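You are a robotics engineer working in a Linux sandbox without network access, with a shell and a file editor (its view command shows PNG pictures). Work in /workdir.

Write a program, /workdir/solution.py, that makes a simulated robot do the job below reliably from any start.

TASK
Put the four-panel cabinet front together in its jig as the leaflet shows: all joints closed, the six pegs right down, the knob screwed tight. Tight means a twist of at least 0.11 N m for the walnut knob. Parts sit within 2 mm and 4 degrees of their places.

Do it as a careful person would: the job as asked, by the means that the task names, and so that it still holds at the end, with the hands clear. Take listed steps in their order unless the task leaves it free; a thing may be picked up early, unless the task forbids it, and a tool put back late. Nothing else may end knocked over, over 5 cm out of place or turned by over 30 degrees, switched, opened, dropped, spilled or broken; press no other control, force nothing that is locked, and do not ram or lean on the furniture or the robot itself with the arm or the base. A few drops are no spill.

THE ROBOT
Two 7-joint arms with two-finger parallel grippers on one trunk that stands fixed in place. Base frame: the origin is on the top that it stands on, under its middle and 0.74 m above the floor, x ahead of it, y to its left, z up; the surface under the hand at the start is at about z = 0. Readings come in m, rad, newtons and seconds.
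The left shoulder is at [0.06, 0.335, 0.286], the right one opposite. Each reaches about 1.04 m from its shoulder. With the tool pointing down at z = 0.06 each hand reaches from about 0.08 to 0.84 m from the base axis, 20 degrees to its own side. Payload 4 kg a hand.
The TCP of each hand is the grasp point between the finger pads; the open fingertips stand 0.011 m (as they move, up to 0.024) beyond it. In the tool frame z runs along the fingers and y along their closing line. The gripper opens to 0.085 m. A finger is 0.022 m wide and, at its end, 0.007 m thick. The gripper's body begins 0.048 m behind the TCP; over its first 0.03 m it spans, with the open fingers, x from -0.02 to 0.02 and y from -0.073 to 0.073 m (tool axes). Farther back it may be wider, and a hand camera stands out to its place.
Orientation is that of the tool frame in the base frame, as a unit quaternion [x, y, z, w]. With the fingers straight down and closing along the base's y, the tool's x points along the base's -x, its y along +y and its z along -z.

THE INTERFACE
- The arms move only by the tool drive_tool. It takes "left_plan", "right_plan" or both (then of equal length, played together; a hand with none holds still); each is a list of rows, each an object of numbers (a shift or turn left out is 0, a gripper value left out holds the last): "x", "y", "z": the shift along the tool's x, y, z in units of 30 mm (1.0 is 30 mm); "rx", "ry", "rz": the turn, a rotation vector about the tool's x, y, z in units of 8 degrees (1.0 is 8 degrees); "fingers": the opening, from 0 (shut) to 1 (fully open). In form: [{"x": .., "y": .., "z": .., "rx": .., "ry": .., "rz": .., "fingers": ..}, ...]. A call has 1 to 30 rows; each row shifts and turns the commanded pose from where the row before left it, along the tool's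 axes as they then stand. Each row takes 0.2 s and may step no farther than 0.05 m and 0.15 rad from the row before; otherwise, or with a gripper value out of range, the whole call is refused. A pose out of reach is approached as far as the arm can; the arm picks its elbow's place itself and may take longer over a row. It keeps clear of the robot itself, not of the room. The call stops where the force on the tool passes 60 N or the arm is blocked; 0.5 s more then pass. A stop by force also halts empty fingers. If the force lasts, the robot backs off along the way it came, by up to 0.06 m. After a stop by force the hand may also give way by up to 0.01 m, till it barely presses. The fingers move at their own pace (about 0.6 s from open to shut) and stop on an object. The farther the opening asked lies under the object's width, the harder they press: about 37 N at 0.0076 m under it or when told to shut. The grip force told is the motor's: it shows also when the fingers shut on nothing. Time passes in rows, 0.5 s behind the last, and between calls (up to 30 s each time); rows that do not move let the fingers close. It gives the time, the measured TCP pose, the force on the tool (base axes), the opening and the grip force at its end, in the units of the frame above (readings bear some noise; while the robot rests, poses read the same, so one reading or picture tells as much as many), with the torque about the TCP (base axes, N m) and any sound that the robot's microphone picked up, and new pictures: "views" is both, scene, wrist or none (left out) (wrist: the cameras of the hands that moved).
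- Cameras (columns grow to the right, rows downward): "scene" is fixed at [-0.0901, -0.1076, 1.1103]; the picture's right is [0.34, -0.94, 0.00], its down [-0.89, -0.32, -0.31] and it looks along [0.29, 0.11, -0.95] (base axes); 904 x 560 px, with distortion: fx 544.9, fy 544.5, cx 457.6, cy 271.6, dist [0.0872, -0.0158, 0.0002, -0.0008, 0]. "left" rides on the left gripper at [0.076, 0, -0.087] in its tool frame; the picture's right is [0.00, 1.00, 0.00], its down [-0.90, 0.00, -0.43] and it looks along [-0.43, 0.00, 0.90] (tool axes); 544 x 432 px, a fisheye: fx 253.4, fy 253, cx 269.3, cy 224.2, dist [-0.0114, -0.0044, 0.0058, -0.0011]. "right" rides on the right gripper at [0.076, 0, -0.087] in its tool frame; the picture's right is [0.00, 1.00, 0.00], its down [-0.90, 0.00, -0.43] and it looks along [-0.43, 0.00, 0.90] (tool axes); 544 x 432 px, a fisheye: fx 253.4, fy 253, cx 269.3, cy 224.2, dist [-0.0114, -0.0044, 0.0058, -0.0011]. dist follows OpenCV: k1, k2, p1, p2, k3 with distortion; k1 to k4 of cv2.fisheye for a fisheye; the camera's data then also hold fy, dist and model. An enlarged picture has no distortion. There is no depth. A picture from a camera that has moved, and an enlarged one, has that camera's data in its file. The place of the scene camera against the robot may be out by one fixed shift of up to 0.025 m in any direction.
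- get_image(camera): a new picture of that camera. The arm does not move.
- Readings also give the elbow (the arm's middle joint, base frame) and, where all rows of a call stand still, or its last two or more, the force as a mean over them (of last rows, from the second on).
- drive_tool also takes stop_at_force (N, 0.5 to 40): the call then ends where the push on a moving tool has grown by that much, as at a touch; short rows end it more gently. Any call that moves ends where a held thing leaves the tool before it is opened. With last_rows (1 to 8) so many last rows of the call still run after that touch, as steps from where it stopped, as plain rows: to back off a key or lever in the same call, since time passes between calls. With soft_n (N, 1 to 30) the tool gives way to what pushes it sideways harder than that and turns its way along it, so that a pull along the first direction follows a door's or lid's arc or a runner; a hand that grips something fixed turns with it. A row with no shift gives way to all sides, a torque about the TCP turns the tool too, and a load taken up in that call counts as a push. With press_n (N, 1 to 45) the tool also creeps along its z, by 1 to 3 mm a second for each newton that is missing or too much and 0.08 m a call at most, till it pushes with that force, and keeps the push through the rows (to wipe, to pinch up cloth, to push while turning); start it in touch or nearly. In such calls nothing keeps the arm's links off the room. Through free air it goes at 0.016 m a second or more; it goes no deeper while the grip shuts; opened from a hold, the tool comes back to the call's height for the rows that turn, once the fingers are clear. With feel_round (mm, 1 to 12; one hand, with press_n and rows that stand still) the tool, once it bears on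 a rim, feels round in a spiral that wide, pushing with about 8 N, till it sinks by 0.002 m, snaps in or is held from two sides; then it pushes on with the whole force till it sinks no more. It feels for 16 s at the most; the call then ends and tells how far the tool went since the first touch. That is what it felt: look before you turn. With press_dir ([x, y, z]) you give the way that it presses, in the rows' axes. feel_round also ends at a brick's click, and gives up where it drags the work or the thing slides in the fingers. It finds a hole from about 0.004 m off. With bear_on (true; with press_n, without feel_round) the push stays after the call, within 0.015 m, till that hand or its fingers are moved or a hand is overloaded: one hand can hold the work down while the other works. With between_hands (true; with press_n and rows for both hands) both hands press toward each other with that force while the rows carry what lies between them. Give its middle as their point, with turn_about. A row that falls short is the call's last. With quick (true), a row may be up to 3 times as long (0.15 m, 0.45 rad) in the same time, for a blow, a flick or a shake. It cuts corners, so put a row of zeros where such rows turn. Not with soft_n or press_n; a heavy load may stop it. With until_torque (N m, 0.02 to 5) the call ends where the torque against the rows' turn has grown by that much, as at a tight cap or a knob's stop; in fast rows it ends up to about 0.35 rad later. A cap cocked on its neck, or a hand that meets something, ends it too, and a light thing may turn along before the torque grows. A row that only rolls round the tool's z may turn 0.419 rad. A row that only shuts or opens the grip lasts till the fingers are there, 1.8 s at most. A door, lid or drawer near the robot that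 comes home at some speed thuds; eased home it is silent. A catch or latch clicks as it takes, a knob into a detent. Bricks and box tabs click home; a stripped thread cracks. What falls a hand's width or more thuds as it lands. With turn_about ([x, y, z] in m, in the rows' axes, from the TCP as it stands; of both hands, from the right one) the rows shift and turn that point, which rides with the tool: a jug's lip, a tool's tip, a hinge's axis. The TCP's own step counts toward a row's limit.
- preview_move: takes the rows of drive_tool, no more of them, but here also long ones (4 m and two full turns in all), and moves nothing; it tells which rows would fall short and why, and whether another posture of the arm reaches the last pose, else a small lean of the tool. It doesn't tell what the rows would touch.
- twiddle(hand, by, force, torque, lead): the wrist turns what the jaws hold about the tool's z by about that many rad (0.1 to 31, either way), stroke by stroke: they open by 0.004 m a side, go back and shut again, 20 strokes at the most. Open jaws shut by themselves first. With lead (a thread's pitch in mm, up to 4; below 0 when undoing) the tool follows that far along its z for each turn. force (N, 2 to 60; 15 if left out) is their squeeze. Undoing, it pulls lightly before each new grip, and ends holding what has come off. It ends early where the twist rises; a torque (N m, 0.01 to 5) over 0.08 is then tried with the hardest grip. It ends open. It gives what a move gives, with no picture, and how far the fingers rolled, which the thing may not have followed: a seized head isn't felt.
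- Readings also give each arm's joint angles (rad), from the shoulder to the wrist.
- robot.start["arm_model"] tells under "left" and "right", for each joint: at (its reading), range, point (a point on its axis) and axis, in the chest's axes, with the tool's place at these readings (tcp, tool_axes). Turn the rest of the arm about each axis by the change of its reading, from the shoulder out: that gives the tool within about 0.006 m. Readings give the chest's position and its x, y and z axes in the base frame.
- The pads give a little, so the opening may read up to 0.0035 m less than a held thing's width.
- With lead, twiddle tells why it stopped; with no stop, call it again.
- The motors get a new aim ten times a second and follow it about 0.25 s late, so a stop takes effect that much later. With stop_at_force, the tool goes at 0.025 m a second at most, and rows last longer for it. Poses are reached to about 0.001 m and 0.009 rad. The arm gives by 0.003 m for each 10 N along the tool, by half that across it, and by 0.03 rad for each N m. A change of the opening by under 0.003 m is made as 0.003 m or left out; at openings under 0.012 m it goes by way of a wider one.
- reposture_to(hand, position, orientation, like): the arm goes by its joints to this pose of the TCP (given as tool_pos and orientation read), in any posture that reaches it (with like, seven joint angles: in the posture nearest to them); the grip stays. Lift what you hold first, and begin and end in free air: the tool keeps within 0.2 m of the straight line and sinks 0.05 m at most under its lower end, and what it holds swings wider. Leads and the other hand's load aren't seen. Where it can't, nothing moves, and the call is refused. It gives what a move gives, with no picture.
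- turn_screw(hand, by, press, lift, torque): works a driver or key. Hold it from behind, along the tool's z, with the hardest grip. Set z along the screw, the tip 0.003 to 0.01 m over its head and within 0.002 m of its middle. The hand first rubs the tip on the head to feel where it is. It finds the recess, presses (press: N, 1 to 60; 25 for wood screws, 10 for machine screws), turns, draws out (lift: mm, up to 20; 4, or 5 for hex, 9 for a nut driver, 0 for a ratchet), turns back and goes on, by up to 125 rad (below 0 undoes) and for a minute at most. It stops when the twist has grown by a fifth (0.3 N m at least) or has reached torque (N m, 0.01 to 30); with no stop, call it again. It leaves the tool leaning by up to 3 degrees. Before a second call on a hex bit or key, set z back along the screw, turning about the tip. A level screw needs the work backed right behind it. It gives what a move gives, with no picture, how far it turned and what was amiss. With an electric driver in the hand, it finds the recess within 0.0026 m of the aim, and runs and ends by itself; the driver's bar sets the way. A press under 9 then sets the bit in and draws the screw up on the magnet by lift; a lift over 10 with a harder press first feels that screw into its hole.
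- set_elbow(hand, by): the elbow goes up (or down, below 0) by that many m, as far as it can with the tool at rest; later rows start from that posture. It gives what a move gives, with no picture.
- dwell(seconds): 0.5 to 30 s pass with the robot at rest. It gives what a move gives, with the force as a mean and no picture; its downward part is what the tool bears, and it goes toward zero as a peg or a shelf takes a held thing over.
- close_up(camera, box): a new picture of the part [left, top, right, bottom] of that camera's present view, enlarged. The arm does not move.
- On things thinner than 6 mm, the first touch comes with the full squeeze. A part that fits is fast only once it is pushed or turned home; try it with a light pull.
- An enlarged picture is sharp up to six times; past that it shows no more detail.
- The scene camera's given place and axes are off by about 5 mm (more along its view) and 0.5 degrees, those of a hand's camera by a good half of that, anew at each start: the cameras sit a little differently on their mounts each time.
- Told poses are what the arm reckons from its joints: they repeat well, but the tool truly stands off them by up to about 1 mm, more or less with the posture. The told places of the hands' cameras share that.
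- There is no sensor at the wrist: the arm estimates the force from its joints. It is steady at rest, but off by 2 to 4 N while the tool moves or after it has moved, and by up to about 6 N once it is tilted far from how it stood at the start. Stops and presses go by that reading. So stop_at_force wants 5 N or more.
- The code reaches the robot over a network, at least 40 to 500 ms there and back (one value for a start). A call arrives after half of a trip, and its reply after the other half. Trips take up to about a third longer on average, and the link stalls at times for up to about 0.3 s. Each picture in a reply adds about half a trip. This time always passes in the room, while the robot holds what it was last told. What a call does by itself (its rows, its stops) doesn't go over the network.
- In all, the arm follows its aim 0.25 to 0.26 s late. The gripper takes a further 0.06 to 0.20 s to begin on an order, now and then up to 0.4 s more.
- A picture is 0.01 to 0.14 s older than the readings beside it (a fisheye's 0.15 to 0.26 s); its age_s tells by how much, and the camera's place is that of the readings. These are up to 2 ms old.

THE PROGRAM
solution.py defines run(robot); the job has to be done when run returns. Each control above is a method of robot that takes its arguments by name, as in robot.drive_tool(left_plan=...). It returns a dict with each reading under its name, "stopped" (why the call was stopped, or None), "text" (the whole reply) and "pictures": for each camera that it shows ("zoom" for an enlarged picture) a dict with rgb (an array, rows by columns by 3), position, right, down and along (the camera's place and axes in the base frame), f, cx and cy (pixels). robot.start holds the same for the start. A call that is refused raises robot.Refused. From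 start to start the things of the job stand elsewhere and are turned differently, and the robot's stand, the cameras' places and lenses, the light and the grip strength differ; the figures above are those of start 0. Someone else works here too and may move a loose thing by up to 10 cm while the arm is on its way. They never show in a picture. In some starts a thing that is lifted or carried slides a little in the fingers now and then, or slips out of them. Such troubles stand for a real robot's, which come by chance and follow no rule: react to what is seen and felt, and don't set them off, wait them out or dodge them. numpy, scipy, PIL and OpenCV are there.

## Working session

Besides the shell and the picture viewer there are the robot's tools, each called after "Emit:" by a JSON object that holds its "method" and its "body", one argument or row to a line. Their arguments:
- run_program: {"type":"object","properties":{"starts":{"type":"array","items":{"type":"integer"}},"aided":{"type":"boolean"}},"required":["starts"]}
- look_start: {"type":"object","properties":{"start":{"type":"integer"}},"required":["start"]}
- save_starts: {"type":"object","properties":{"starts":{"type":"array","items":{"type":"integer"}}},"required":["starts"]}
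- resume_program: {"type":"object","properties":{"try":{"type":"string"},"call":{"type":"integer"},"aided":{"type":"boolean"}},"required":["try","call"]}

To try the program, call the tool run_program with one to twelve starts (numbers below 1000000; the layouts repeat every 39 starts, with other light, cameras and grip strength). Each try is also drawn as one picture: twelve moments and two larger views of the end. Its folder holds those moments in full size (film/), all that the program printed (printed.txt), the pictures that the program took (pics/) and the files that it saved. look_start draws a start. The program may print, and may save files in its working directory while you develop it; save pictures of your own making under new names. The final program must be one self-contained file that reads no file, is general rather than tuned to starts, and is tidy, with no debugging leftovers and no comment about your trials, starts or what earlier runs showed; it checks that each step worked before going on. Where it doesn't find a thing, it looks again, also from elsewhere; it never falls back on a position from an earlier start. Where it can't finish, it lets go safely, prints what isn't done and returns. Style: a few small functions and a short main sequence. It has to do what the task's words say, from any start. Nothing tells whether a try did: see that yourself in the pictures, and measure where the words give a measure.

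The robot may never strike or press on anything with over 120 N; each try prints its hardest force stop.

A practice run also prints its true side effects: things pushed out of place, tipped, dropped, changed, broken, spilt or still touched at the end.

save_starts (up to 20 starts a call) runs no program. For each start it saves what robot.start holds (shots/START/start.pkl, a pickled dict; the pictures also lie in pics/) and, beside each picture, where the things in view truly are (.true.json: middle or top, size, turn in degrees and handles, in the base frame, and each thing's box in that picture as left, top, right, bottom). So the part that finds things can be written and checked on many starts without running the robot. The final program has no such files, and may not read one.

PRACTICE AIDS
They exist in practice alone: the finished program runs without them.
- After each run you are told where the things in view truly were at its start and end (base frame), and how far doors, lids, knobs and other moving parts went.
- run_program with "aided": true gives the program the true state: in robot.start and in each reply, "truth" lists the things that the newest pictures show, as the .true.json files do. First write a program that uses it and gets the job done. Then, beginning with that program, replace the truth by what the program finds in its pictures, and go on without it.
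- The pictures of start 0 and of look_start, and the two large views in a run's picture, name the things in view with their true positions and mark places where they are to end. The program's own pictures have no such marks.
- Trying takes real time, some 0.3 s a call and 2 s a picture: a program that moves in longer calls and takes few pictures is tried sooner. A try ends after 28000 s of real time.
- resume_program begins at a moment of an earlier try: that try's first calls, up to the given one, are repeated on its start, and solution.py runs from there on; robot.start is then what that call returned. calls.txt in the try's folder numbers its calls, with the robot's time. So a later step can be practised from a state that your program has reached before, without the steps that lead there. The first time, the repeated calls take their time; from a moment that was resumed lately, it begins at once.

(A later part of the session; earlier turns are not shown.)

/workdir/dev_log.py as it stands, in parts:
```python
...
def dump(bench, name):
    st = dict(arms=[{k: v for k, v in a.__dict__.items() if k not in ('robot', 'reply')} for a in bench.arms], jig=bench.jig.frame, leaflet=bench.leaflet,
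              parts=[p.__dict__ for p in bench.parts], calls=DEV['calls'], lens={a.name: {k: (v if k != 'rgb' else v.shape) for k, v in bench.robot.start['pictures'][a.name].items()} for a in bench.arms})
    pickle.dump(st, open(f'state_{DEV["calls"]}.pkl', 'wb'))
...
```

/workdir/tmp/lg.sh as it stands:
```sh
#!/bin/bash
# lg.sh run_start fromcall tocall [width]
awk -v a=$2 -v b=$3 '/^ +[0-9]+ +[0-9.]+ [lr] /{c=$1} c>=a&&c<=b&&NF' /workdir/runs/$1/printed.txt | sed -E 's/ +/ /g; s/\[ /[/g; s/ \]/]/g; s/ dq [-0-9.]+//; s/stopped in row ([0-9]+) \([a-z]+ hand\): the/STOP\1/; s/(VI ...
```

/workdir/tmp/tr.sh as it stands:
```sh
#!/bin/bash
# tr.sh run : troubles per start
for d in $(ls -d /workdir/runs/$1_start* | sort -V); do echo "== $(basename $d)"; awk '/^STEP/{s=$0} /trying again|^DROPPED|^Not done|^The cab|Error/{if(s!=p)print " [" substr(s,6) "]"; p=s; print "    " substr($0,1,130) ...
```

Emit:
{"method": "run_program", "body": {
  "starts": [2,49,69,71,93,97,104,112,123,134,146,155],
  "aided": true
}}

```text
start 2: the program ran to its end; ended at 174 s after 85 calls; force stops 0; side effects: none; picture: runs/017_start2/film.png
truly, at the start (base frame, m): plain stile middle [0.187, 0.136, 0.01], turned -163.0 degrees; knob stile middle [0.504, 0.203, 0.014], turned -179.0 degrees; end rail middle [0.485, 0.326, 0.01], turned -152.0 degrees; double-grooved rail middle [0.426, 0.141, 0.01], turned -99.0 degrees; end rail middle [0.251, 0.321, 0.01], turned -12.0 degrees; muntin bar middle [0.487, -0.605, 0.01], turned -96.0 degrees; raised panel middle [0.326, -0.323, 0.01], turned -87.0 degrees; raised panel middle [0.207, -0.34, 0.01], turned -68.0 degrees; muntin bar middle [0.22, -0.562, 0.01], turned 24.0 degrees; raised panel middle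 [0.333, -0.455, 0.01], turned -87.0 degrees; raised panel middle [0.228, -0.466, 0.01], turned -98.0 degrees; draw peg middle [0.409, -0.329, 0.029], turned -90.0 degrees; draw peg middle [0.409, -0.364, 0.029], turned -90.0 degrees; draw peg middle [0.409, -0.399, 0.029], turned -90.0 degrees; draw peg middle [0.409, -0.434, 0.029], turned -90.0 degrees; draw peg middle [0.409, -0.469, 0.029], turned -90.0 degrees
truly, at the end (base frame, m): plain stile middle [0.422, -0.098, 0.022], turned -90.0 degrees; knob stile middle [0.504, 0.203, 0.014], turned -179.0 degrees; end rail middle [0.485, 0.326, 0.01], turned -152.0 degrees; double-grooved rail middle [0.426, 0.141, 0.01], turned -99.0 degrees; end rail middle [0.251, 0.321, 0.01], turned -12.0 degrees; muntin bar middle [0.487, -0.605, 0.01], turned -96.0 degrees; raised panel middle [0.326, -0.323, 0.01], turned -87.0 degrees; raised panel middle [0.207, -0.34, 0.01], turned -68.0 degrees; muntin bar middle [0.22, -0.562, 0.01], turned 24.0 degrees; raised panel middle [0.333, -0.455, 0.01], turned -87.0 degrees; raised panel middle [0.228, -0.466, 0.01], turned -98.0 degrees; draw peg middle [0.409, -0.329, 0.029], turned -90.0 degrees; draw peg middle [0.409, -0.364, 0.029], turned -90.0 degrees; draw peg middle [0.409, -0.399, 0.029], turned -90.0 degrees; draw peg middle [0.409, -0.434, 0.029], turned -90.0 degrees; draw peg middle [0.409, -0.469, 0.029], turned -90.0 degrees

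start 49: the program ran to its end; ended at 215 s after 101 calls; force stops 0; side effects: none; picture: runs/017_start49/film.png
truly, at the start (base frame, m): plain stile middle [0.372, 0.206, 0.01], turned -2.0 degrees; knob stile middle [0.374, 0.273, 0.014], turned -3.0 degrees; end rail middle [0.088, 0.186, 0.01], turned -176.0 degrees; double-grooved rail middle [0.214, 0.448, 0.01], turned -11.0 degrees; end rail middle [0.646, 0.379, 0.01], turned 118.0 degrees; muntin bar middle [0.183, -0.23, 0.01], turned -100.0 degrees; raised panel middle [0.389, -0.234, 0.01], turned -72.0 degrees; raised panel middle [0.278, -0.238, 0.01], turned -99.0 degrees; muntin bar middle [0.422, -0.352, 0.01], turned -89.0 degrees; raised panel middle [0.346, -0.355, 0.01], turned -91.0 degrees; raised panel middle [0.24, -0.366, 0.01], turned -102.0 degrees; draw peg middle [0.496, -0.165, 0.029], turned -97.0 degrees; draw peg middle [0.492, -0.2, 0.029], turned -97.0 degrees; draw peg middle [0.488, -0.234, 0.029], turned -97.0 degrees; draw peg middle [0.483, -0.269, 0.029], turned -97.0 degrees; draw peg middle [0.479, -0.304, 0.029], turned -97.0 degrees
truly, at the end (base frame, m): plain stile middle [0.422, 0.002, 0.022], turned -90.0 degrees; knob stile middle [0.374, 0.273, 0.014], turned -3.0 degrees; end rail middle [0.088, 0.186, 0.01], turned -176.0 degrees; double-grooved rail middle [0.214, 0.448, 0.01], turned -11.0 degrees; end rail middle [0.646, 0.379, 0.01], turned 118.0 degrees; muntin bar middle [0.183, -0.23, 0.01], turned -100.0 degrees; raised panel middle [0.389, -0.234, 0.01], turned -72.0 degrees; raised panel middle [0.278, -0.238, 0.01], turned -99.0 degrees; muntin bar middle [0.422, -0.352, 0.01], turned -89.0 degrees; raised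 panel middle [0.346, -0.355, 0.01], turned -91.0 degrees; raised panel middle [0.24, -0.366, 0.01], turned -102.0 degrees; draw peg middle [0.492, -0.2, 0.029], turned -97.0 degrees; draw peg middle [0.488, -0.234, 0.029], turned -97.0 degrees; draw peg middle [0.483, -0.269, 0.029], turned -97.0 degrees; draw peg middle [0.479, -0.304, 0.029], turned -97.0 degrees; draw peg middle [0.475, -0.339, 0.029], turned -97.0 degrees

start 69: the program ran to its end; ended at 290 s after 164 calls; force stops 0; side effects: none; picture: runs/017_start69/film.png
truly, at the start (base frame, m): plain stile middle [0.415, 0.198, 0.01], turned 1.0 degrees; knob stile middle [0.35, 0.273, 0.014], turned 2.0 degrees; end rail middle [0.27, 0.348, 0.01], turned 76.0 degrees; double-grooved rail middle [0.652, 0.344, 0.01], turned -158.0 degrees; end rail middle [0.269, 0.503, 0.01], turned 151.0 degrees; muntin bar middle [0.214, -0.479, 0.01], turned 160.0 degrees; raised panel middle [0.345, -0.238, 0.01], turned -101.0 degrees; raised panel middle [0.256, -0.237, 0.01], turned -95.0 degrees; muntin bar middle [0.138, -0.101, 0.01], turned -24.0 degrees; raised panel middle [0.335, -0.372, 0.01], turned -91.0 degrees; raised panel middle [0.162, -0.37, 0.01], turned -97.0 degrees; draw peg middle [0.461, -0.242, 0.029], turned -101.0 degrees; draw peg middle [0.455, -0.276, 0.029], turned -101.0 degrees; draw peg middle [0.448, -0.31, 0.029], turned -101.0 degrees; draw peg middle [0.441, -0.345, 0.029], turned -101.0 degrees; draw peg middle [0.434, -0.379, 0.029], turned -101.0 degrees
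truly, at the end (base frame, m): plain stile middle [0.422, 0.002, 0.022], turned -90.0 degrees; knob stile middle [0.35, 0.273, 0.014], turned 2.0 degrees; end rail middle [0.27, 0.348, 0.01], turned 76.0 degrees; double-grooved rail middle [0.652, 0.344, 0.01], turned -158.0 degrees; end rail middle [0.269, 0.503, 0.01], turned 151.0 degrees; muntin bar middle [0.214, -0.479, 0.01], turned 160.0 degrees; raised panel middle [0.345, -0.238, 0.01], turned -101.0 degrees; raised panel middle [0.256, -0.237, 0.01], turned -95.0 degrees; muntin bar middle [0.138, -0.101, 0.01], turned -24.0 degrees; raised panel middle [0.335, -0.372, 0.01], turned -91.0 degrees; raised panel middle [0.162, -0.37, 0.01], turned -97.0 degrees; draw peg middle [0.461, -0.242, 0.029], turned -101.0 degrees; draw peg middle [0.455, -0.276, 0.029], turned -101.0 degrees; draw peg middle [0.448, -0.31, 0.029], turned -101.0 degrees; draw peg middle [0.441, -0.345, 0.029], turned -101.0 degrees; draw peg middle [0.434, -0.379, 0.029], turned -101.0 degrees

start 71: the program ran to its end; ended at 178 s after 99 calls; force stops 0; side effects: none; picture: runs/017_start71/film.png
truly, at the start (base frame, m): plain stile middle [0.373, 0.162, 0.01], turned 0.0 degrees; knob stile middle [0.244, 0.391, 0.014], turned -53.0 degrees; end rail middle [0.171, 0.179, 0.01], turned 6.0 degrees; double-grooved rail middle [0.578, 0.268, 0.01], turned -8.0 degrees; end rail middle [0.429, 0.392, 0.01], turned 124.0 degrees; muntin bar middle [0.593, -0.406, 0.01], turned 89.0 degrees; raised panel middle [0.323, -0.288, 0.01], turned -90.0 degrees; raised panel middle [0.179, -0.175, 0.01], turned -88.0 degrees; muntin bar middle [0.16, -0.452, 0.01], turned 11.0 degrees; raised panel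 middle [0.376, -0.402, 0.01], turned -81.0 degrees; raised panel middle [0.179, -0.317, 0.01], turned -68.0 degrees; draw peg middle [0.46, -0.264, 0.029], turned -90.0 degrees; draw peg middle [0.46, -0.299, 0.029], turned -90.0 degrees; draw peg middle [0.46, -0.334, 0.029], turned -90.0 degrees; draw peg middle [0.46, -0.369, 0.029], turned -90.0 degrees; draw peg middle [0.46, -0.404, 0.029], turned -90.0 degrees
truly, at the end (base frame, m): plain stile middle [0.422, -0.049, 0.022], turned -90.0 degrees; knob stile middle [0.244, 0.391, 0.014], turned -53.0 degrees; end rail middle [0.171, 0.179, 0.01], turned 6.0 degrees; double-grooved rail middle [0.578, 0.268, 0.01], turned -8.0 degrees; end rail middle [0.429, 0.392, 0.01], turned 124.0 degrees; muntin bar middle [0.593, -0.406, 0.01], turned 89.0 degrees; raised panel middle [0.323, -0.288, 0.01], turned -90.0 degrees; raised panel middle [0.179, -0.175, 0.01], turned -88.0 degrees; muntin bar middle [0.16, -0.452, 0.01], turned 11.0 degrees; raised panel middle [0.376, -0.402, 0.01], turned -81.0 degrees; raised panel middle [0.179, -0.317, 0.01], turned -68.0 degrees; draw peg middle [0.46, -0.334, 0.029], turned -90.0 degrees; draw peg middle [0.46, -0.369, 0.029], turned -90.0 degrees; draw peg middle [0.46, -0.404, 0.029], turned -90.0 degrees; draw peg middle [0.459, -0.439, 0.029], turned -90.0 degrees; walnut knob middle [0.444, -0.516, 0.014], turned 152.0 degrees

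start 93: the program ran to its end; ended at 149 s after 85 calls; force stops 0; side effects: none; picture: runs/017_start93/film.png
truly, at the start (base frame, m): plain stile middle [0.365, 0.188, 0.01], turned 13.0 degrees; knob stile middle [0.29, 0.465, 0.014], turned 21.0 degrees; end rail middle [0.301, 0.284, 0.01], turned -96.0 degrees; double-grooved rail middle [0.485, 0.296, 0.01], turned -96.0 degrees; end rail middle [0.514, 0.389, 0.01], turned -85.0 degrees; muntin bar middle [0.55, -0.339, 0.01], turned -76.0 degrees; raised panel middle [0.346, -0.282, 0.01], turned -78.0 degrees; raised panel middle [0.146, -0.238, 0.01], turned -106.0 degrees; muntin bar middle [0.432, -0.563, 0.01], turned 52.0 degrees; raised panel middle [0.364, -0.4, 0.01], turned -88.0 degrees; raised panel middle [0.215, -0.436, 0.01], turned -64.0 degrees; draw peg middle [0.43, -0.253, 0.029], turned -78.0 degrees; draw peg middle [0.437, -0.287, 0.029], turned -78.0 degrees; draw peg middle [0.444, -0.321, 0.029], turned -78.0 degrees; draw peg middle [0.451, -0.356, 0.029], turned -78.0 degrees; draw peg middle [0.458, -0.39, 0.029], turned -78.0 degrees
truly, at the end (base frame, m): plain stile middle [0.422, -0.048, 0.022], turned -90.0 degrees; knob stile middle [0.29, 0.465, 0.014], turned 21.0 degrees; end rail middle [0.301, 0.284, 0.01], turned -96.0 degrees; double-grooved rail middle [0.485, 0.296, 0.01], turned -96.0 degrees; end rail middle [0.514, 0.389, 0.01], turned -85.0 degrees; muntin bar middle [0.55, -0.339, 0.01], turned -76.0 degrees; raised panel middle [0.346, -0.282, 0.01], turned -78.0 degrees; raised panel middle [0.146, -0.238, 0.01], turned -106.0 degrees; muntin bar middle [0.432, -0.563, 0.01], turned 52.0 degrees; raised panel middle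 [0.364, -0.4, 0.01], turned -88.0 degrees; raised panel middle [0.215, -0.436, 0.01], turned -64.0 degrees; draw peg middle [0.43, -0.253, 0.029], turned -78.0 degrees; draw peg middle [0.437, -0.287, 0.029], turned -78.0 degrees; draw peg middle [0.444, -0.321, 0.029], turned -78.0 degrees; draw peg middle [0.451, -0.356, 0.029], turned -78.0 degrees; draw peg middle [0.458, -0.39, 0.029], turned -78.0 degrees

start 97: the program ran to its end; ended at 160 s after 85 calls; force stops 0; side effects: none; picture: runs/017_start97/film.png
truly, at the start (base frame, m): plain stile middle [0.316, 0.352, 0.01], turned -12.0 degrees; knob stile middle [0.167, 0.111, 0.014], turned -99.0 degrees; end rail middle [0.392, 0.544, 0.01], turned -95.0 degrees; double-grooved rail middle [0.562, 0.409, 0.01], turned -93.0 degrees; end rail middle [0.309, 0.467, 0.01], turned -85.0 degrees; muntin bar middle [0.112, -0.15, 0.01], turned 82.0 degrees; raised panel middle [0.396, -0.137, 0.01], turned -92.0 degrees; raised panel middle [0.235, -0.137, 0.01], turned -106.0 degrees; muntin bar middle [0.394, -0.258, 0.01], turned -96.0 degrees; raised panel middle [0.328, -0.261, 0.01], turned -99.0 degrees; raised panel middle [0.214, -0.275, 0.01], turned -90.0 degrees; draw peg middle [0.464, -0.131, 0.029], turned -88.0 degrees; draw peg middle [0.466, -0.166, 0.029], turned -88.0 degrees; draw peg middle [0.467, -0.201, 0.029], turned -88.0 degrees; draw peg middle [0.468, -0.236, 0.029], turned -88.0 degrees; draw peg middle [0.469, -0.271, 0.029], turned -88.0 degrees
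truly, at the end (base frame, m): plain stile middle [0.422, 0.102, 0.022], turned -90.0 degrees; knob stile middle [0.167, 0.111, 0.014], turned -99.0 degrees; end rail middle [0.392, 0.544, 0.01], turned -95.0 degrees; double-grooved rail middle [0.562, 0.409, 0.01], turned -93.0 degrees; end rail middle [0.309, 0.467, 0.01], turned -85.0 degrees; muntin bar middle [0.112, -0.15, 0.01], turned 82.0 degrees; raised panel middle [0.396, -0.137, 0.01], turned -92.0 degrees; raised panel middle [0.235, -0.137, 0.01], turned -106.0 degrees; muntin bar middle [0.394, -0.258, 0.01], turned -96.0 degrees; raised panel middle [0.328, -0.261, 0.01], turned -99.0 degrees; raised panel middle [0.214, -0.275, 0.01], turned -90.0 degrees; draw peg middle [0.464, -0.131, 0.029], turned -88.0 degrees; draw peg middle [0.466, -0.166, 0.029], turned -88.0 degrees; draw peg middle [0.467, -0.201, 0.029], turned -88.0 degrees; draw peg middle [0.468, -0.236, 0.029], turned -88.0 degrees; draw peg middle [0.469, -0.271, 0.029], turned -88.0 degrees

start 104: the program ran to its end; ended at 204 s after 100 calls; force stops 0; side effects: none; picture: runs/017_start104/film.png
truly, at the start (base frame, m): plain stile middle [0.119, 0.175, 0.01], turned 11.0 degrees; knob stile middle [0.319, 0.286, 0.014], turned -2.0 degrees; end rail middle [0.175, 0.417, 0.01], turned -83.0 degrees; double-grooved rail middle [0.53, 0.424, 0.01], turned -56.0 degrees; end rail middle [0.259, 0.353, 0.01], turned 97.0 degrees; muntin bar middle [0.599, -0.355, 0.01], turned 54.0 degrees; raised panel middle [0.371, -0.234, 0.01], turned -90.0 degrees; raised panel middle [0.121, -0.106, 0.01], turned -124.0 degrees; muntin bar middle [0.266, -0.421, 0.01], turned -53.0 degrees; raised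 panel middle [0.368, -0.36, 0.01], turned -89.0 degrees; raised panel middle [0.191, -0.263, 0.01], turned -122.0 degrees; draw peg middle [0.456, -0.199, 0.029], turned -86.0 degrees; draw peg middle [0.458, -0.234, 0.029], turned -86.0 degrees; draw peg middle [0.46, -0.269, 0.029], turned -86.0 degrees; draw peg middle [0.462, -0.304, 0.029], turned -86.0 degrees; draw peg middle [0.465, -0.339, 0.029], turned -86.0 degrees
truly, at the end (base frame, m): plain stile middle [0.422, 0.002, 0.022], turned -90.0 degrees; knob stile middle [0.319, 0.286, 0.014], turned -2.0 degrees; end rail middle [0.175, 0.417, 0.01], turned -83.0 degrees; double-grooved rail middle [0.53, 0.424, 0.01], turned -56.0 degrees; end rail middle [0.259, 0.353, 0.01], turned 97.0 degrees; muntin bar middle [0.599, -0.355, 0.01], turned 54.0 degrees; raised panel middle [0.371, -0.234, 0.01], turned -90.0 degrees; raised panel middle [0.121, -0.106, 0.01], turned -124.0 degrees; muntin bar middle [0.266, -0.421, 0.01], turned -53.0 degrees; raised panel middle [0.368, -0.36, 0.01], turned -89.0 degrees; raised panel middle [0.191, -0.263, 0.01], turned -122.0 degrees; draw peg middle [0.456, -0.199, 0.029], turned -86.0 degrees; draw peg middle [0.458, -0.234, 0.029], turned -86.0 degrees; draw peg middle [0.46, -0.269, 0.029], turned -86.0 degrees; draw peg middle [0.462, -0.304, 0.029], turned -86.0 degrees; draw peg middle [0.465, -0.339, 0.029], turned -86.0 degrees

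start 112: the program ran to its end; ended at 650 s after 305 calls; force stops 0; side effects: none; picture: runs/017_start112/film.png
truly, at the start (base frame, m): plain stile middle [0.228, 0.206, 0.01], turned 13.0 degrees; knob stile middle [0.493, 0.017, 0.014], turned 84.0 degrees; end rail middle [0.297, 0.334, 0.01], turned -66.0 degrees; double-grooved rail middle [0.424, 0.382, 0.01], turned -7.0 degrees; end rail middle [0.492, 0.229, 0.01], turned -92.0 degrees; muntin bar middle [0.175, 0.017, 0.01], turned -37.0 degrees; raised panel middle [0.377, -0.277, 0.01], turned -86.0 degrees; raised panel middle [0.275, -0.286, 0.01], turned -73.0 degrees; muntin bar middle [0.088, -0.174, 0.01], turned -84.0 degrees; raised panel middle [0.349, -0.413, 0.01], turned -67.0 degrees; raised panel middle [0.223, -0.422, 0.01], turned -107.0 degrees; draw peg middle [0.5, -0.274, 0.029], turned -101.0 degrees; draw peg middle [0.493, -0.308, 0.029], turned -101.0 degrees; draw peg middle [0.487, -0.342, 0.029], turned -101.0 degrees; draw peg middle [0.481, -0.377, 0.029], turned -101.0 degrees; draw peg middle [0.474, -0.411, 0.029], turned -101.0 degrees
truly, at the end (base frame, m): plain stile middle [0.151, -0.17, 0.01], turned -90.0 degrees; knob stile middle [0.493, 0.017, 0.014], turned 84.0 degrees; end rail middle [0.297, 0.334, 0.01], turned -66.0 degrees; double-grooved rail middle [0.424, 0.382, 0.01], turned -7.0 degrees; end rail middle [0.492, 0.229, 0.01], turned -92.0 degrees; muntin bar middle [0.175, 0.017, 0.01], turned -37.0 degrees; raised panel middle [0.377, -0.277, 0.01], turned -86.0 degrees; raised panel middle [0.275, -0.286, 0.01], turned -73.0 degrees; muntin bar middle [0.088, -0.174, 0.01], turned -84.0 degrees; raised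 panel middle [0.349, -0.413, 0.01], turned -67.0 degrees; raised panel middle [0.223, -0.422, 0.01], turned -107.0 degrees; draw peg middle [0.5, -0.274, 0.029], turned -101.0 degrees; draw peg middle [0.493, -0.308, 0.029], turned -101.0 degrees; draw peg middle [0.487, -0.342, 0.029], turned -101.0 degrees; draw peg middle [0.481, -0.377, 0.029], turned -101.0 degrees; draw peg middle [0.474, -0.411, 0.029], turned -101.0 degrees

start 123: the program ran to its end; ended at 186 s after 99 calls; force stops 0; side effects: none; picture: runs/017_start123/film.png
truly, at the start (base frame, m): plain stile middle [0.361, 0.236, 0.01], turned 9.0 degrees; knob stile middle [0.295, 0.329, 0.014], turned 2.0 degrees; end rail middle [0.251, 0.504, 0.01], turned 102.0 degrees; double-grooved rail middle [0.552, 0.403, 0.01], turned 162.0 degrees; end rail middle [0.222, 0.421, 0.01], turned -74.0 degrees; muntin bar middle [0.404, -0.258, 0.01], turned -86.0 degrees; raised panel middle [0.343, -0.246, 0.01], turned -92.0 degrees; raised panel middle [0.166, -0.248, 0.01], turned -119.0 degrees; muntin bar middle [0.597, -0.394, 0.01], turned -111.0 degrees; raised panel middle [0.337, -0.356, 0.01], turned -90.0 degrees; raised panel middle [0.205, -0.393, 0.01], turned -94.0 degrees; draw peg middle [0.455, -0.213, 0.029], turned -90.0 degrees; draw peg middle [0.455, -0.248, 0.029], turned -90.0 degrees; draw peg middle [0.455, -0.283, 0.029], turned -90.0 degrees; draw peg middle [0.455, -0.318, 0.029], turned -90.0 degrees; draw peg middle [0.455, -0.353, 0.029], turned -90.0 degrees
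truly, at the end (base frame, m): plain stile middle [0.422, 0.002, 0.022], turned -90.0 degrees; knob stile middle [0.295, 0.329, 0.014], turned 2.0 degrees; end rail middle [0.251, 0.504, 0.01], turned 102.0 degrees; double-grooved rail middle [0.552, 0.403, 0.01], turned 162.0 degrees; end rail middle [0.222, 0.421, 0.01], turned -74.0 degrees; muntin bar middle [0.404, -0.258, 0.01], turned -86.0 degrees; raised panel middle [0.343, -0.246, 0.01], turned -92.0 degrees; raised panel middle [0.166, -0.248, 0.01], turned -119.0 degrees; muntin bar middle [0.597, -0.394, 0.01], turned -111.0 degrees; raised panel middle [0.337, -0.356, 0.01], turned -90.0 degrees; raised panel middle [0.205, -0.393, 0.01], turned -94.0 degrees; draw peg middle [0.455, -0.213, 0.029], turned -90.0 degrees; draw peg middle [0.455, -0.248, 0.029], turned -90.0 degrees; draw peg middle [0.455, -0.283, 0.029], turned -90.0 degrees; draw peg middle [0.455, -0.318, 0.029], turned -90.0 degrees; draw peg middle [0.455, -0.353, 0.029], turned -90.0 degrees

start 134: the program ran to its end; ended at 149 s after 85 calls; force stops 0; side effects: none; picture: runs/017_start134/film.png
truly, at the start (base frame, m): plain stile middle [0.434, 0.296, 0.01], turned 2.0 degrees; knob stile middle [0.387, 0.404, 0.014], turned 8.0 degrees; end rail middle [0.339, 0.611, 0.01], turned 140.0 degrees; double-grooved rail middle [0.64, 0.423, 0.01], turned -45.0 degrees; end rail middle [0.298, 0.489, 0.01], turned 75.0 degrees; muntin bar middle [0.083, -0.193, 0.01], turned 124.0 degrees; raised panel middle [0.402, -0.15, 0.01], turned -93.0 degrees; raised panel middle [0.15, -0.041, 0.01], turned -69.0 degrees; muntin bar middle [0.42, -0.272, 0.01], turned -86.0 degrees; raised panel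 middle [0.326, -0.273, 0.01], turned -87.0 degrees; raised panel middle [0.188, -0.177, 0.01], turned -88.0 degrees; draw peg middle [0.471, -0.091, 0.029], turned -88.0 degrees; draw peg middle [0.473, -0.126, 0.029], turned -88.0 degrees; draw peg middle [0.474, -0.161, 0.029], turned -88.0 degrees; draw peg middle [0.475, -0.196, 0.029], turned -88.0 degrees; draw peg middle [0.476, -0.231, 0.029], turned -88.0 degrees
truly, at the end (base frame, m): plain stile middle [0.422, 0.102, 0.022], turned -90.0 degrees; knob stile middle [0.387, 0.404, 0.014], turned 8.0 degrees; end rail middle [0.339, 0.611, 0.01], turned 140.0 degrees; double-grooved rail middle [0.64, 0.423, 0.01], turned -45.0 degrees; end rail middle [0.298, 0.489, 0.01], turned 75.0 degrees; muntin bar middle [0.083, -0.193, 0.01], turned 124.0 degrees; raised panel middle [0.402, -0.15, 0.01], turned -93.0 degrees; raised panel middle [0.15, -0.041, 0.01], turned -69.0 degrees; muntin bar middle [0.42, -0.272, 0.01], turned -86.0 degrees; raised panel middle [0.326, -0.273, 0.01], turned -87.0 degrees; raised panel middle [0.188, -0.177, 0.01], turned -88.0 degrees; draw peg middle [0.471, -0.091, 0.029], turned -88.0 degrees; draw peg middle [0.473, -0.126, 0.029], turned -88.0 degrees; draw peg middle [0.474, -0.161, 0.029], turned -88.0 degrees; draw peg middle [0.475, -0.196, 0.029], turned -88.0 degrees; draw peg middle [0.476, -0.231, 0.029], turned -88.0 degrees

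start 146: the program ran to its end; ended at 172 s after 86 calls; force stops 0; side effects: none; picture: runs/017_start146/film.png
truly, at the start (base frame, m): plain stile middle [0.317, 0.296, 0.01], turned 2.0 degrees; knob stile middle [0.354, 0.371, 0.014], turned 4.0 degrees; end rail middle [0.37, 0.587, 0.01], turned -90.0 degrees; double-grooved rail middle [0.519, 0.496, 0.01], turned -167.0 degrees; end rail middle [0.261, 0.49, 0.01], turned 90.0 degrees; muntin bar middle [0.462, -0.382, 0.01], turned -38.0 degrees; raised panel middle [0.395, -0.144, 0.01], turned -106.0 degrees; raised panel middle [0.177, -0.124, 0.01], turned -83.0 degrees; muntin bar middle [0.156, -0.239, 0.01], turned 58.0 degrees; raised panel middle [0.288, -0.148, 0.01], turned -108.0 degrees; raised panel middle [0.261, -0.283, 0.01], turned -92.0 degrees; draw peg middle [0.506, -0.103, 0.029], turned -74.0 degrees; draw peg middle [0.515, -0.136, 0.029], turned -74.0 degrees; draw peg middle [0.525, -0.17, 0.029], turned -74.0 degrees; draw peg middle [0.535, -0.204, 0.029], turned -74.0 degrees; draw peg middle [0.544, -0.237, 0.029], turned -74.0 degrees
truly, at the end (base frame, m): plain stile middle [0.422, 0.102, 0.022], turned -90.0 degrees; knob stile middle [0.354, 0.371, 0.014], turned 4.0 degrees; end rail middle [0.37, 0.587, 0.01], turned -90.0 degrees; double-grooved rail middle [0.519, 0.496, 0.01], turned -167.0 degrees; end rail middle [0.261, 0.49, 0.01], turned 90.0 degrees; muntin bar middle [0.462, -0.382, 0.01], turned -38.0 degrees; raised panel middle [0.395, -0.144, 0.01], turned -106.0 degrees; raised panel middle [0.177, -0.124, 0.01], turned -83.0 degrees; muntin bar middle [0.156, -0.239, 0.01], turned 58.0 degrees; raised panel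 middle [0.288, -0.148, 0.01], turned -108.0 degrees; raised panel middle [0.261, -0.283, 0.01], turned -92.0 degrees; draw peg middle [0.506, -0.103, 0.029], turned -74.0 degrees; draw peg middle [0.515, -0.136, 0.029], turned -74.0 degrees; draw peg middle [0.525, -0.17, 0.029], turned -74.0 degrees; draw peg middle [0.535, -0.204, 0.029], turned -74.0 degrees; draw peg middle [0.544, -0.237, 0.029], turned -74.0 degrees

start 155: the program ran to its end; ended at 216 s after 119 calls; force stops 0; side effects: none; picture: runs/017_start155/film.png
truly, at the start (base frame, m): plain stile middle [0.284, 0.209, 0.01], turned -5.0 degrees; knob stile middle [0.373, 0.277, 0.014], turned 0.0 degrees; end rail middle [0.479, 0.426, 0.01], turned -103.0 degrees; double-grooved rail middle [0.432, 0.357, 0.01], turned 90.0 degrees; end rail middle [0.264, 0.39, 0.01], turned -21.0 degrees; muntin bar middle [0.096, -0.149, 0.01], turned 113.0 degrees; raised panel middle [0.332, -0.233, 0.01], turned -90.0 degrees; raised panel middle [0.229, -0.251, 0.01], turned -90.0 degrees; muntin bar middle [0.483, -0.411, 0.01], turned -108.0 degrees; raised panel middle [0.33, -0.368, 0.01], turned -90.0 degrees; raised panel middle [0.208, -0.388, 0.01], turned -113.0 degrees; draw peg middle [0.42, -0.198, 0.029], turned -94.0 degrees; draw peg middle [0.418, -0.233, 0.029], turned -94.0 degrees; draw peg middle [0.415, -0.268, 0.029], turned -94.0 degrees; draw peg middle [0.413, -0.303, 0.029], turned -94.0 degrees; draw peg middle [0.411, -0.338, 0.029], turned -94.0 degrees
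truly, at the end (base frame, m): plain stile middle [0.422, 0.002, 0.022], turned -90.0 degrees; knob stile middle [0.373, 0.277, 0.014], turned 0.0 degrees; end rail middle [0.479, 0.426, 0.01], turned -103.0 degrees; double-grooved rail middle [0.432, 0.357, 0.01], turned 90.0 degrees; end rail middle [0.264, 0.39, 0.01], turned -21.0 degrees; muntin bar middle [0.096, -0.149, 0.01], turned 113.0 degrees; raised panel middle [0.332, -0.233, 0.01], turned -90.0 degrees; raised panel middle [0.229, -0.251, 0.01], turned -90.0 degrees; muntin bar middle [0.483, -0.411, 0.01], turned -108.0 degrees; raised panel middle [0.33, -0.368, 0.01], turned -90.0 degrees; raised panel middle [0.208, -0.388, 0.01], turned -113.0 degrees; draw peg middle [0.42, -0.198, 0.029], turned -94.0 degrees; draw peg middle [0.418, -0.233, 0.029], turned -94.0 degrees; draw peg middle [0.415, -0.268, 0.029], turned -94.0 degrees; draw peg middle [0.413, -0.303, 0.029], turned -94.0 degrees; draw peg middle [0.411, -0.338, 0.029], turned -94.0 degrees
```

```bash
cd /workdir && tmp/tr.sh 017; grep -B6 -A1 'Error' runs/017_start2/printed.txt | cut -c1-200; grep -h 'HOLES\|SET RIGHT' runs/017_start*/printed.txt | cut -c1-100
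```

```text
== 017_start2
x[install call 85 clock 173.3 middle rail 0]
x_pickle.PicklingError: Can't pickle <class '<run_path>.Seat'>: import of module '<run_path>' failed
== 017_start49
x[install call 50 clock 96.7 plain stile 0]
xthe plain stile slipped out of the fingers; trying again
x[install call 101 clock 214.7 middle rail 0]
x_pickle.PicklingError: Can't pickle <class '<run_path>.Seat'>: import of module '<run_path>' failed
== 017_start69
x[install call 49 clock 80.0 plain stile 0]
xDROPPED ON PURPOSE stile [411.  120.  128.4]
xthe plain stile slipped out of the fingers; trying again
x4    the stile was not between the fingers; trying again
x[install call 164 clock 289.9 middle rail 0]
x_pickle.PicklingError: Can't pickle <class '<run_path>.Seat'>: import of module '<run_path>' failed
== 017_start71
x[install call 49 clock 82.8 plain stile 0]
xthe plain stile slipped out of the fingers; trying again
x[install call 99 clock 177.6 middle rail 0]
x_pickle.PicklingError: Can't pickle <class '<run_path>.Seat'>: import of module '<run_path>' failed
== 017_start93
x[install call 85 clock 148.6 middle rail 0]
x_pickle.PicklingError: Can't pickle <class '<run_path>.Seat'>: import of module '<run_path>' failed
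== 017_start97
x[install call 85 clock 159.3 middle rail 0]
x_pickle.PicklingError: Can't pickle <class '<run_path>.Seat'>: import of module '<run_path>' failed
== 017_start104
x[install call 48 clock 89.4 plain stile 0]
xthe plain stile or something else was in the way of the fingers; trying again
x[install call 100 clock 203.9 middle rail 0]
x_pickle.PicklingError: Can't pickle <class '<run_path>.Seat'>: import of module '<run_path>' failed
== 017_start112
x[install call 48 clock 104.7 plain stile 0]
xthe plain stile slipped out of the fingers; trying again
x10    the plain stile is not where it was thought to be; trying again
xNot done, because the plain stile is not where it was thought to be. Not fitted: knob stile, plain stile, end rail, middle rail, e
== 017_start123
x[install call 49 clock 91.3 plain stile 0]
xthe plain stile slipped out of the fingers; trying again
x[install call 99 clock 185.8 middle rail 0]
x_pickle.PicklingError: Can't pickle <class '<run_path>.Seat'>: import of module '<run_path>' failed
== 017_start134
x[install call 85 clock 149.0 middle rail 0]
x_pickle.PicklingError: Can't pickle <class '<run_path>.Seat'>: import of module '<run_path>' failed
== 017_start146
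x[install call 86 clock 171.3 middle rail 0]
x_pickle.PicklingError: Can't pickle <class '<run_path>.Seat'>: import of module '<run_path>' failed
== 017_start155
x[install call 49 clock 87.8 plain stile 0]
xDROPPED ON PURPOSE stile [358.  129.5 134.2]
xthe plain stile slipped out of the fingers; trying again
x[install call 119 clock 216.2 middle rail 0]
x_pickle.PicklingError: Can't pickle <class '<run_path>.Seat'>: import of module '<run_path>' failed
  File "solution.py", line 1712, in persist
    dump(bench, step.__name__)
    ~~~~^^^^^^^^^^^^^^^^^^^^^^
  File "solution.py", line 1709, in dump
    pickle.dump(st, open(f'state_{DEV["calls"]}.pkl', 'wb'))
    ~~~~~~~~~~~^^^^^^^^^^^^^^^^^^^^^^^^^^^^^^^^^^^^^^^^^^^^^
_pickle.PicklingError: Can't pickle <class '<run_path>.Seat'>: import of module '<run_path>' failed

SET RIGHT stile
SET RIGHT stile
SET RIGHT stile
SET RIGHT stile
SET RIGHT stile
SET RIGHT stile
SET RIGHT stile
SET RIGHT stile
SET RIGHT stile
SET RIGHT stile
SET RIGHT stile
SET RIGHT stile
SET RIGHT stile
```

```bash
cd /workdir && sed -i 's/parts=\[p.__dict__ for p in bench.parts\]/parts=[dict(p.__dict__, seat=None) for p in bench.parts]/' dev_log.py && tmp/lg.sh 017_start112 52 100 190 | grep -v ' move \| travel \| go  ' | head -50; echo; tmp/lg.sh 017_start69 56 100 190 | grep -v ' move \| travel \| go  ' | head -50
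```

```text
 VIEW 26 look_at
 MEASURE v26 rail True moved [1.56 -1.72] -0.2 jig [-13.89 377.84] 23.6 | end rail off [-1.44 -2.72] -0.2 z [0.0, 0.02] tilt 0
BAND 0.0032696724
 VIEW 27 look_at
 MEASURE v27 rail True moved [1.98 1.71] -1.0 jig [115.67 428.92] 82.8 | double-grooved rail off [0.98 0.71] -0.0 z [0.0, 0.02] tilt 0
BAND 0.438457
 VIEW 28 look_at
 MEASURE v28 rail True moved [-3.49 -1.37] 0.2 jig [112.18 427.57] 83.0 | double-grooved rail off [-2.51 -0.66] 0.1 z [0.0, 0.02] tilt 0
BAND 1.0607259
 VIEW 29 look_at
 MEASURE v29 rail True moved [-2.63 0.59] 2.3 jig [179.66 277.64] 178.1 | end rail off [-2.63 2.59] -179.7 z [0.0, 0.02] tilt 0
BAND 1.4238117
 VIEW 30 check_place
 MEASURE v30 stile plain stile True moved [-1.26 -0.35] 0.2 jig [-83.46 252.69] -167.2 | plain stile off [-1.69 -0.05] 179.9 z [0.0, 0.02] tilt 0
 68 165.5 l come_down take n 2 to [260.3 213.7 54.5] err [-0.05 0.46 0.62] [-3. 4. 0.] w 42.0 F [-1.3 -1. 1.1] 
 69 167.8 l feel come_down n 6 to [260.3 213.7 28.5] err [0.25 0.36 -0.38] [-1. 4. 0.] w 42.0 F [-0.2 -2.2 0.] 
 70 169.7 l fingers 0.0 err [0.25 0.26 0.02] w 32.0 F [-2. -1.5 1.3] 
 71 171.7 l go bring n 5 to [275.2 217.2 126.9] err [0.35 0.11 0.33] [-1. 2. 0.] w 32.0 F [-2.2 0.1 -2.9] 
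 73 177.1 l let_go clear_han n 4 to [383.4 50.5 234.8] err [0.39 -0.28 0.] [-2. 5. -1.] w 84.8 F [-1.5 -1.1 0.5] 
the plain stile slipped out of the fingers; trying again
 VIEW 31 look_at
 VIEW 32 look_at
 MEASURE v32 stile False moved [0. 0.] 0.0 jig [65.01 172.35] 103.8 | plain stile off [2. -2.] -180.0 z [0.0, 0.041] tilt 176
 MEASURE v32 fallen stile False moved [0. 0.] 0.0 jig [65.01 172.35] 103.8 | plain stile off [2. -2.] -180.0 z [0.0, 0.041] tilt 176
 VIEW 33 set_right
 VIEW 34 check_place
 MEASURE v34 stile True moved [0.36 0.81] 0.6 jig [62.38 176.17] 104.4 | plain stile off [-0.64 1.81] -179.4 z [0.0, 0.041] tilt 176
 81 194.2 l come_down take n 2 to [364.8 158.8 52.7] err [0.08 -0.65 -0.3] [2. -1. -3.] w 54.0 F [0. -0.2 -0.5] 
 82 196.5 l feel come_down n 6 to [364.8 158.8 26.7] err [0.38 -0.15 -0.] [-0. 0. -3.] w 54.0 F [-1.4 0.5 0.6] 
 83 198.2 l fingers 0.0 err [0.48 -0.15 0.2] w 32.0 F [-1.3 0.7 0.5] 
 84 200.4 l go bring n 5 to [364.8 158.8 126.7] err [0.08 -0.35 0.7] [2. -1. -3.] w 32.0 F [-0.8 -1.2 -2.] 
 86 205.7 l go set_down n 4 to [150.8 -136.9 48.7] err [-0.16 -0.26 -0.] [0. -0. -1.] w 32.0 F [0.2 -2.6 -0.2] 
 87 207.8 l feel set_down n 5 to [150.8 -136.9 26.7] err [0.14 -0.26 0.1] [3. -0. -1.] w 32.0 F [-0.8 -2.2 1.5] 
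 88 210.4 l let_go set_down n 4 to [150.8 -136.9 126.7] err [0.14 -0.36 0.8] [-3. 0. -1.] w 85.2 F [-0.1 0.3 0.] 
SET RIGHT stile
 VIEW 35 look_at
 VIEW 36 look_at
 MEASURE v36 stile True moved [-2.2 -2.9] 0.2 jig [-159.96 -120.96] 90.0 | plain stile off [-0.2 3.1] -179.8 z [0.0, 0.02] tilt 180
 VIEW 37 look_at
 MEASURE v37 stile True moved [0. 0.] 0.0 jig [-159.96 -120.96] 90.0 | plain stile off [-0.2 3.1] -179.8 z [0.0, 0.02] tilt 180
 VIEW 38 check_place
 MEASURE v38 stile plain stile False moved [0. 0.] 0.0 jig [-159.96 -120.96] -90.0 | plain stile off [-0.2 3.1] 0.2 z [0.0, 0.02] tilt 180
the plain stile is not where it was thought to be; trying again
 VIEW 39 look_at
 VIEW 40 look_at
 MEASURE v40 stile True moved [-1.7 -2.8] 0.2 jig [-159.46 -120.86] 90.0 | plain stile off [0.3 3.2] -179.8 z [0.0, 0.02] tilt 180
 VIEW 41 set_right

 VIEW 27 look_at
 MEASURE v27 rail True moved [-0.29 1.02] -2.4 jig [-40.88 347.51] 165.5 | end rail off [-0.29 1.02] -0.4 z [0.0, 0.02] tilt 0
BAND -0.025465012
 VIEW 28 look_at
 MEASURE v28 rail True moved [-1.17 3.38] 0.5 jig [-41.48 502.87] 60.4 | end rail off [-0.17 1.38] 179.5 z [0.0, 0.02] tilt 0
BAND 0.5767813
 VIEW 29 look_at
 MEASURE v29 rail True moved [0.61 -1.57] 0.3 jig [-40.88 501.3] 60.8 | end rail off [0.44 -0.19] 179.9 z [0.0, 0.02] tilt 0
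BAND -0.029198647
 VIEW 30 check_place
 MEASURE v30 stile plain stile True moved [0.41 -0.39] 0.0 jig [104.05 195.55] -178.5 | plain stile off [-0.08 -0.67] -179.4 z [0.0, 0.02] tilt 0
 67 129.6 l come_down take n 2 to [414.9 197.3 52.7] err [0.78 0.47 -0.4] [6. -4. -2.] w 42.0 F [-1.4 -1.1 -0.9] 
 68 131.4 l feel come_down n 6 to [414.9 197.3 26.7] err [-0.32 0.27 -0.] [6. -4. -4.] w 42.0 F [-0.5 -2.7 -0.1] 
 69 132.6 l fingers 0.0 err [-0.62 0.67 0.4] w 31.6 F [0.1 -1.7 1.4] 
 70 134.3 l go bring n 5 to [414.9 197.3 126.7] err [-0.32 0.37 0.6] [-0. 4. -2.] w 31.6 F [-1.4 -1.9 -2.4] 
 72 138.4 l fingers 85.0 err [0.08 0.13 -0.03] w 85.2 F [-0.8 -0.8 -0.3] 
DROPPED ON PURPOSE stile [411. 120. 128.4]
the plain stile slipped out of the fingers; trying again
 VIEW 31 look_at
 VIEW 32 look_at
 MEASURE v32 stile False moved [0. 0.] 0.0 jig [54.97 106.31] 85.9 | plain stile off [0. 7.] 179.0 z [0.012, 0.042] tilt 20
 MEASURE v32 fallen stile False moved [0. 0.] 0.0 jig [54.97 106.31] 85.9 | plain stile off [0. 7.] 179.0 z [0.012, 0.042] tilt 20
 VIEW 33 set_right
 VIEW 34 check_place
 MEASURE v34 stile False moved [0. 0.] 0.0 jig [57.98 112.3] 85.9 | plain stile off [3. 13.] 179.0 z [0.012, 0.042] tilt 20
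 80 151.0 l come_down take n 2 to [369. 114. 64.7] err [-0.3 0.5 -0.5] [-1. 1. 3.] w 54.4 F [-1.7 -1.7 -0.4] 
 81 152.8 l feel come_down n 6 to [369. 114. 38.7] err [-0.3 0.4 0.3] [-3. 0. 3.] w 54.4 F [-1.2 -1.6 -0.6] 
 82 154.5 l fingers 0.0 err [-0.3 0.4 0.4] w 36.0 F [-1.3 -1.5 -0.3] 
 83 155.7 l feel clear_han n 2 to [369. 114. 30.] err [0.1 0.3 8.9] [-1. -1. 2.] w 35.6 F [-1.4 -1.7 0.3] STOP2 force on the tool changed 
 84 157.9 l let_go clear_han n 4 to [369. 114.4 138.9] err [-0.2 -0.31 0.8] [-3. 0. -0.] w 84.8 F [-0.8 -1.5 -1.3] 
the stile was not between the fingers; trying again
 VIEW 35 look_at
 VIEW 36 look_at
 MEASURE v36 stile False moved [0. 0.] 0.0 jig [57.97 106.3] 85.9 | plain stile off [1. 8.] -180.0 z [0.012, 0.041] tilt 18
 MEASURE v36 fallen stile False moved [0. 0.] 0.0 jig [57.97 106.3] 85.9 | plain stile off [1. 8.] -180.0 z [0.012, 0.041] tilt 18
 VIEW 37 set_right
 VIEW 38 check_place
 MEASURE v38 stile True moved [0.72 -13.79] 0.2 jig [58.68 98.51] 86.1 | plain stile off [1.72 0.21] -179.8 z [0.012, 0.041] tilt 18
 92 171.9 l come_down take n 2 to [369.7 100.2 64.7] err [-0.12 0.39 -0.2] [2. 4. 3.] w 54.0 F [0.3 -1.5 -0.3] 
 93 173.7 l feel come_down n 6 to [369.7 100.2 38.7] err [-0.12 0.29 -0.5] [2. 4. 3.] w 54.0 F [-0.2 -1.4 0.5] 
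 94 174.7 l fingers 0.0 err [-0.22 0.69 -0.4] w 35.6 F [0.4 -1.3 0.2] 
 95 175.9 l feel clear_han n 2 to [369.7 100.2 30.] err [0.08 0.39 7.7] [3. -3. 4.] w 35.6 F [-0.6 -2.3 -0.2] STOP2 force on the tool changed 
 96 178.0 l let_go clear_han n 4 to [369.6 100.4 137.7] err [-0.58 0.2 0.2] [-0. -3. -3.] w 84.8 F [-1.9 -1.5 -0.8] 
the stile was not between the fingers; trying again
 VIEW 39 look_at
 VIEW 40 look_at
 MEASURE v40 stile False moved [0. 0.] 0.0 jig [57.93 88.3] 85.9 | plain stile off [-1. -10.] -180.0 z [0.012, 0.04] tilt 17
 MEASURE v40 fallen stile False moved [0. 0.] 0.0 jig [57.93 88.3] 85.9 | plain stile off [-1. -10.] -180.0 z [0.012, 0.04] tilt 17
 VIEW 41 set_right
```

```bash
cd /workdir; for d in runs/01[3-7]_start*; do grep -h 'MEASURE.*tilt' $d/printed.txt | awk -v d=$(basename $d) '{t=$NF; if (t>60) {s=$0; sub(/.*\| /,"",s); sub(/ off .*/,"",s); k[s " " (t>135?"flipped":"side")]=1}} END{for (x in k) print d, x}'; done
```

```text
013_start13 raised panel flipped
013_start16 draw peg side
014_start71 muntin bar side
015_start47 muntin bar side
015_start62 double-grooved rail side
015_start62 muntin bar side
015_start68 muntin bar side
016_start104 muntin bar side
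016_start2 plain stile side
016_start71 muntin bar flipped
016_start93 muntin bar flipped
016_start97 plain stile flipped
016_start97 plain stile side
017_start112 plain stile flipped
```

```bash
cd /workdir; grep -h 'MEASURE.*panel' runs/013_start13/printed.txt | cut -c1-170 | tail -12; grep -h 'MEASURE.*muntin.*tilt 1[0-9][0-9]' runs/016_start71/printed.txt runs/016_start93/printed.txt | cut -c1-170 | head -4; cat tmp/vw.py
```

```text
  MEASURE v41 panel  True moved [ 0.46 -2.29] -1.4 jig [  31.02 -226.9 ] 82.7 | raised panel off [ 0.46 -0.29] 179.6 z [0.0, 0.019] tilt 0
  MEASURE v42 panel  True moved [1.8 0. ] -0.6 jig [-63.2  57. ] 89.4 | raised panel off [ 0.32 -0.36] 179.4 z [0.012, 0.031] tilt 0
  MEASURE v44 panel  True moved [-0.8  -1.33] -1.1 jig [  14.8  -366.94] 90.9 | raised panel off [ 0.2  -0.33] 179.9 z [0.0, 0.019] tilt 0
  MEASURE v46 panel  True moved [-0.08  0.2 ] 0.9 jig [  12.53 -371.42] 88.9 | raised panel off [-0.08  0.2 ] 179.9 z [0.0, 0.019] tilt 0
  MEASURE v47 panel  True moved [ 0.2 -0.9] 0.0 jig [-64.8 -57.9] 90.0 | raised panel off [-0.31 -1.26] -0.0 z [0.012, 0.031] tilt 0
  MEASURE v57 panel  True moved [-1.72 -0.73] -1.0 jig [-115.15 -243.38] 83.0 | raised panel off [0.28 1.27] -180.0 z [0.0, 0.019] tilt 0
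  MEASURE v59 panel  True moved [ 0.31 -3.64] 0.3 jig [-119.13 -228.3 ] 48.3 | raised panel off [-0.69 -0.64] 179.3 z [0.0, 0.019] tilt 180
  MEASURE v60 panel  True moved [0.2 0.6] 0.2 jig [-64.8  57.6] 90.2 
  MEASURE v62 panel  True moved [-2.35 -3.1 ] 1.6 jig [-115.74 -359.75] 77.7 | raised panel off [-0.35 -0.1 ] 179.6 z [0.0, 0.019] tilt 0
  MEASURE v63 panel  True moved [ 0.5 -2.2] 0.4 jig [-64.5 -59.2] 90.4 | raised panel off [-0.01 -0.56] -179.6 z [0.012, 0.031] tilt 0
  MEASURE v61 muntin  True moved [ 0.99 -0.2 ] 0.2 jig [-49.01  56.8 ] 90.2 | muntin bar off [-0.58 -1.78] 0.2 z [0.012, 0.032] tilt 180
  MEASURE v61 muntin  False moved [0. 0.] 0.0 jig [ 34.49 -57.56] 96.3 | muntin bar off [ 1. 11.] -178.0 z [0.01, 0.056] tilt 163
"""vw.py out run:n run:n ... : montage of views"""
import sys;sys.path.insert(0,'tmp');from mock import *
load(globals())
ims=[];C={}
for a in sys.argv[2:]:
    r,ns=a.split(':')
    V=C.setdefault(r,None) or read_views(r,globals());C[r]=V
    for n in ns.split(','):
        v=V[int(n)];im=v.picture['rgb'][...,::-1];h,w=im.shape[:2];s=min(600/w,450/h)
        im=cv2.resize(im,None,fx=s,fy=s,interpolation=cv2.INTER_AREA);o=np.zeros((450,600,3),np.uint8);o[:im.shape[0],:im.shape[1]]=im
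        cv2.putText(o,f'{r} v{v.n} {v.tag[:40]}',(4,14),0,.45,(0,255,255),1);ims.append(o)
c=2 if len(ims)<=4 else 3
while len(ims)%c: ims.append(ims[0]*0)
cv2.imwrite(sys.argv[1],np.vstack([np.hstack(ims[i:i+c]) for i in range(0,len(ims),c)]))
```

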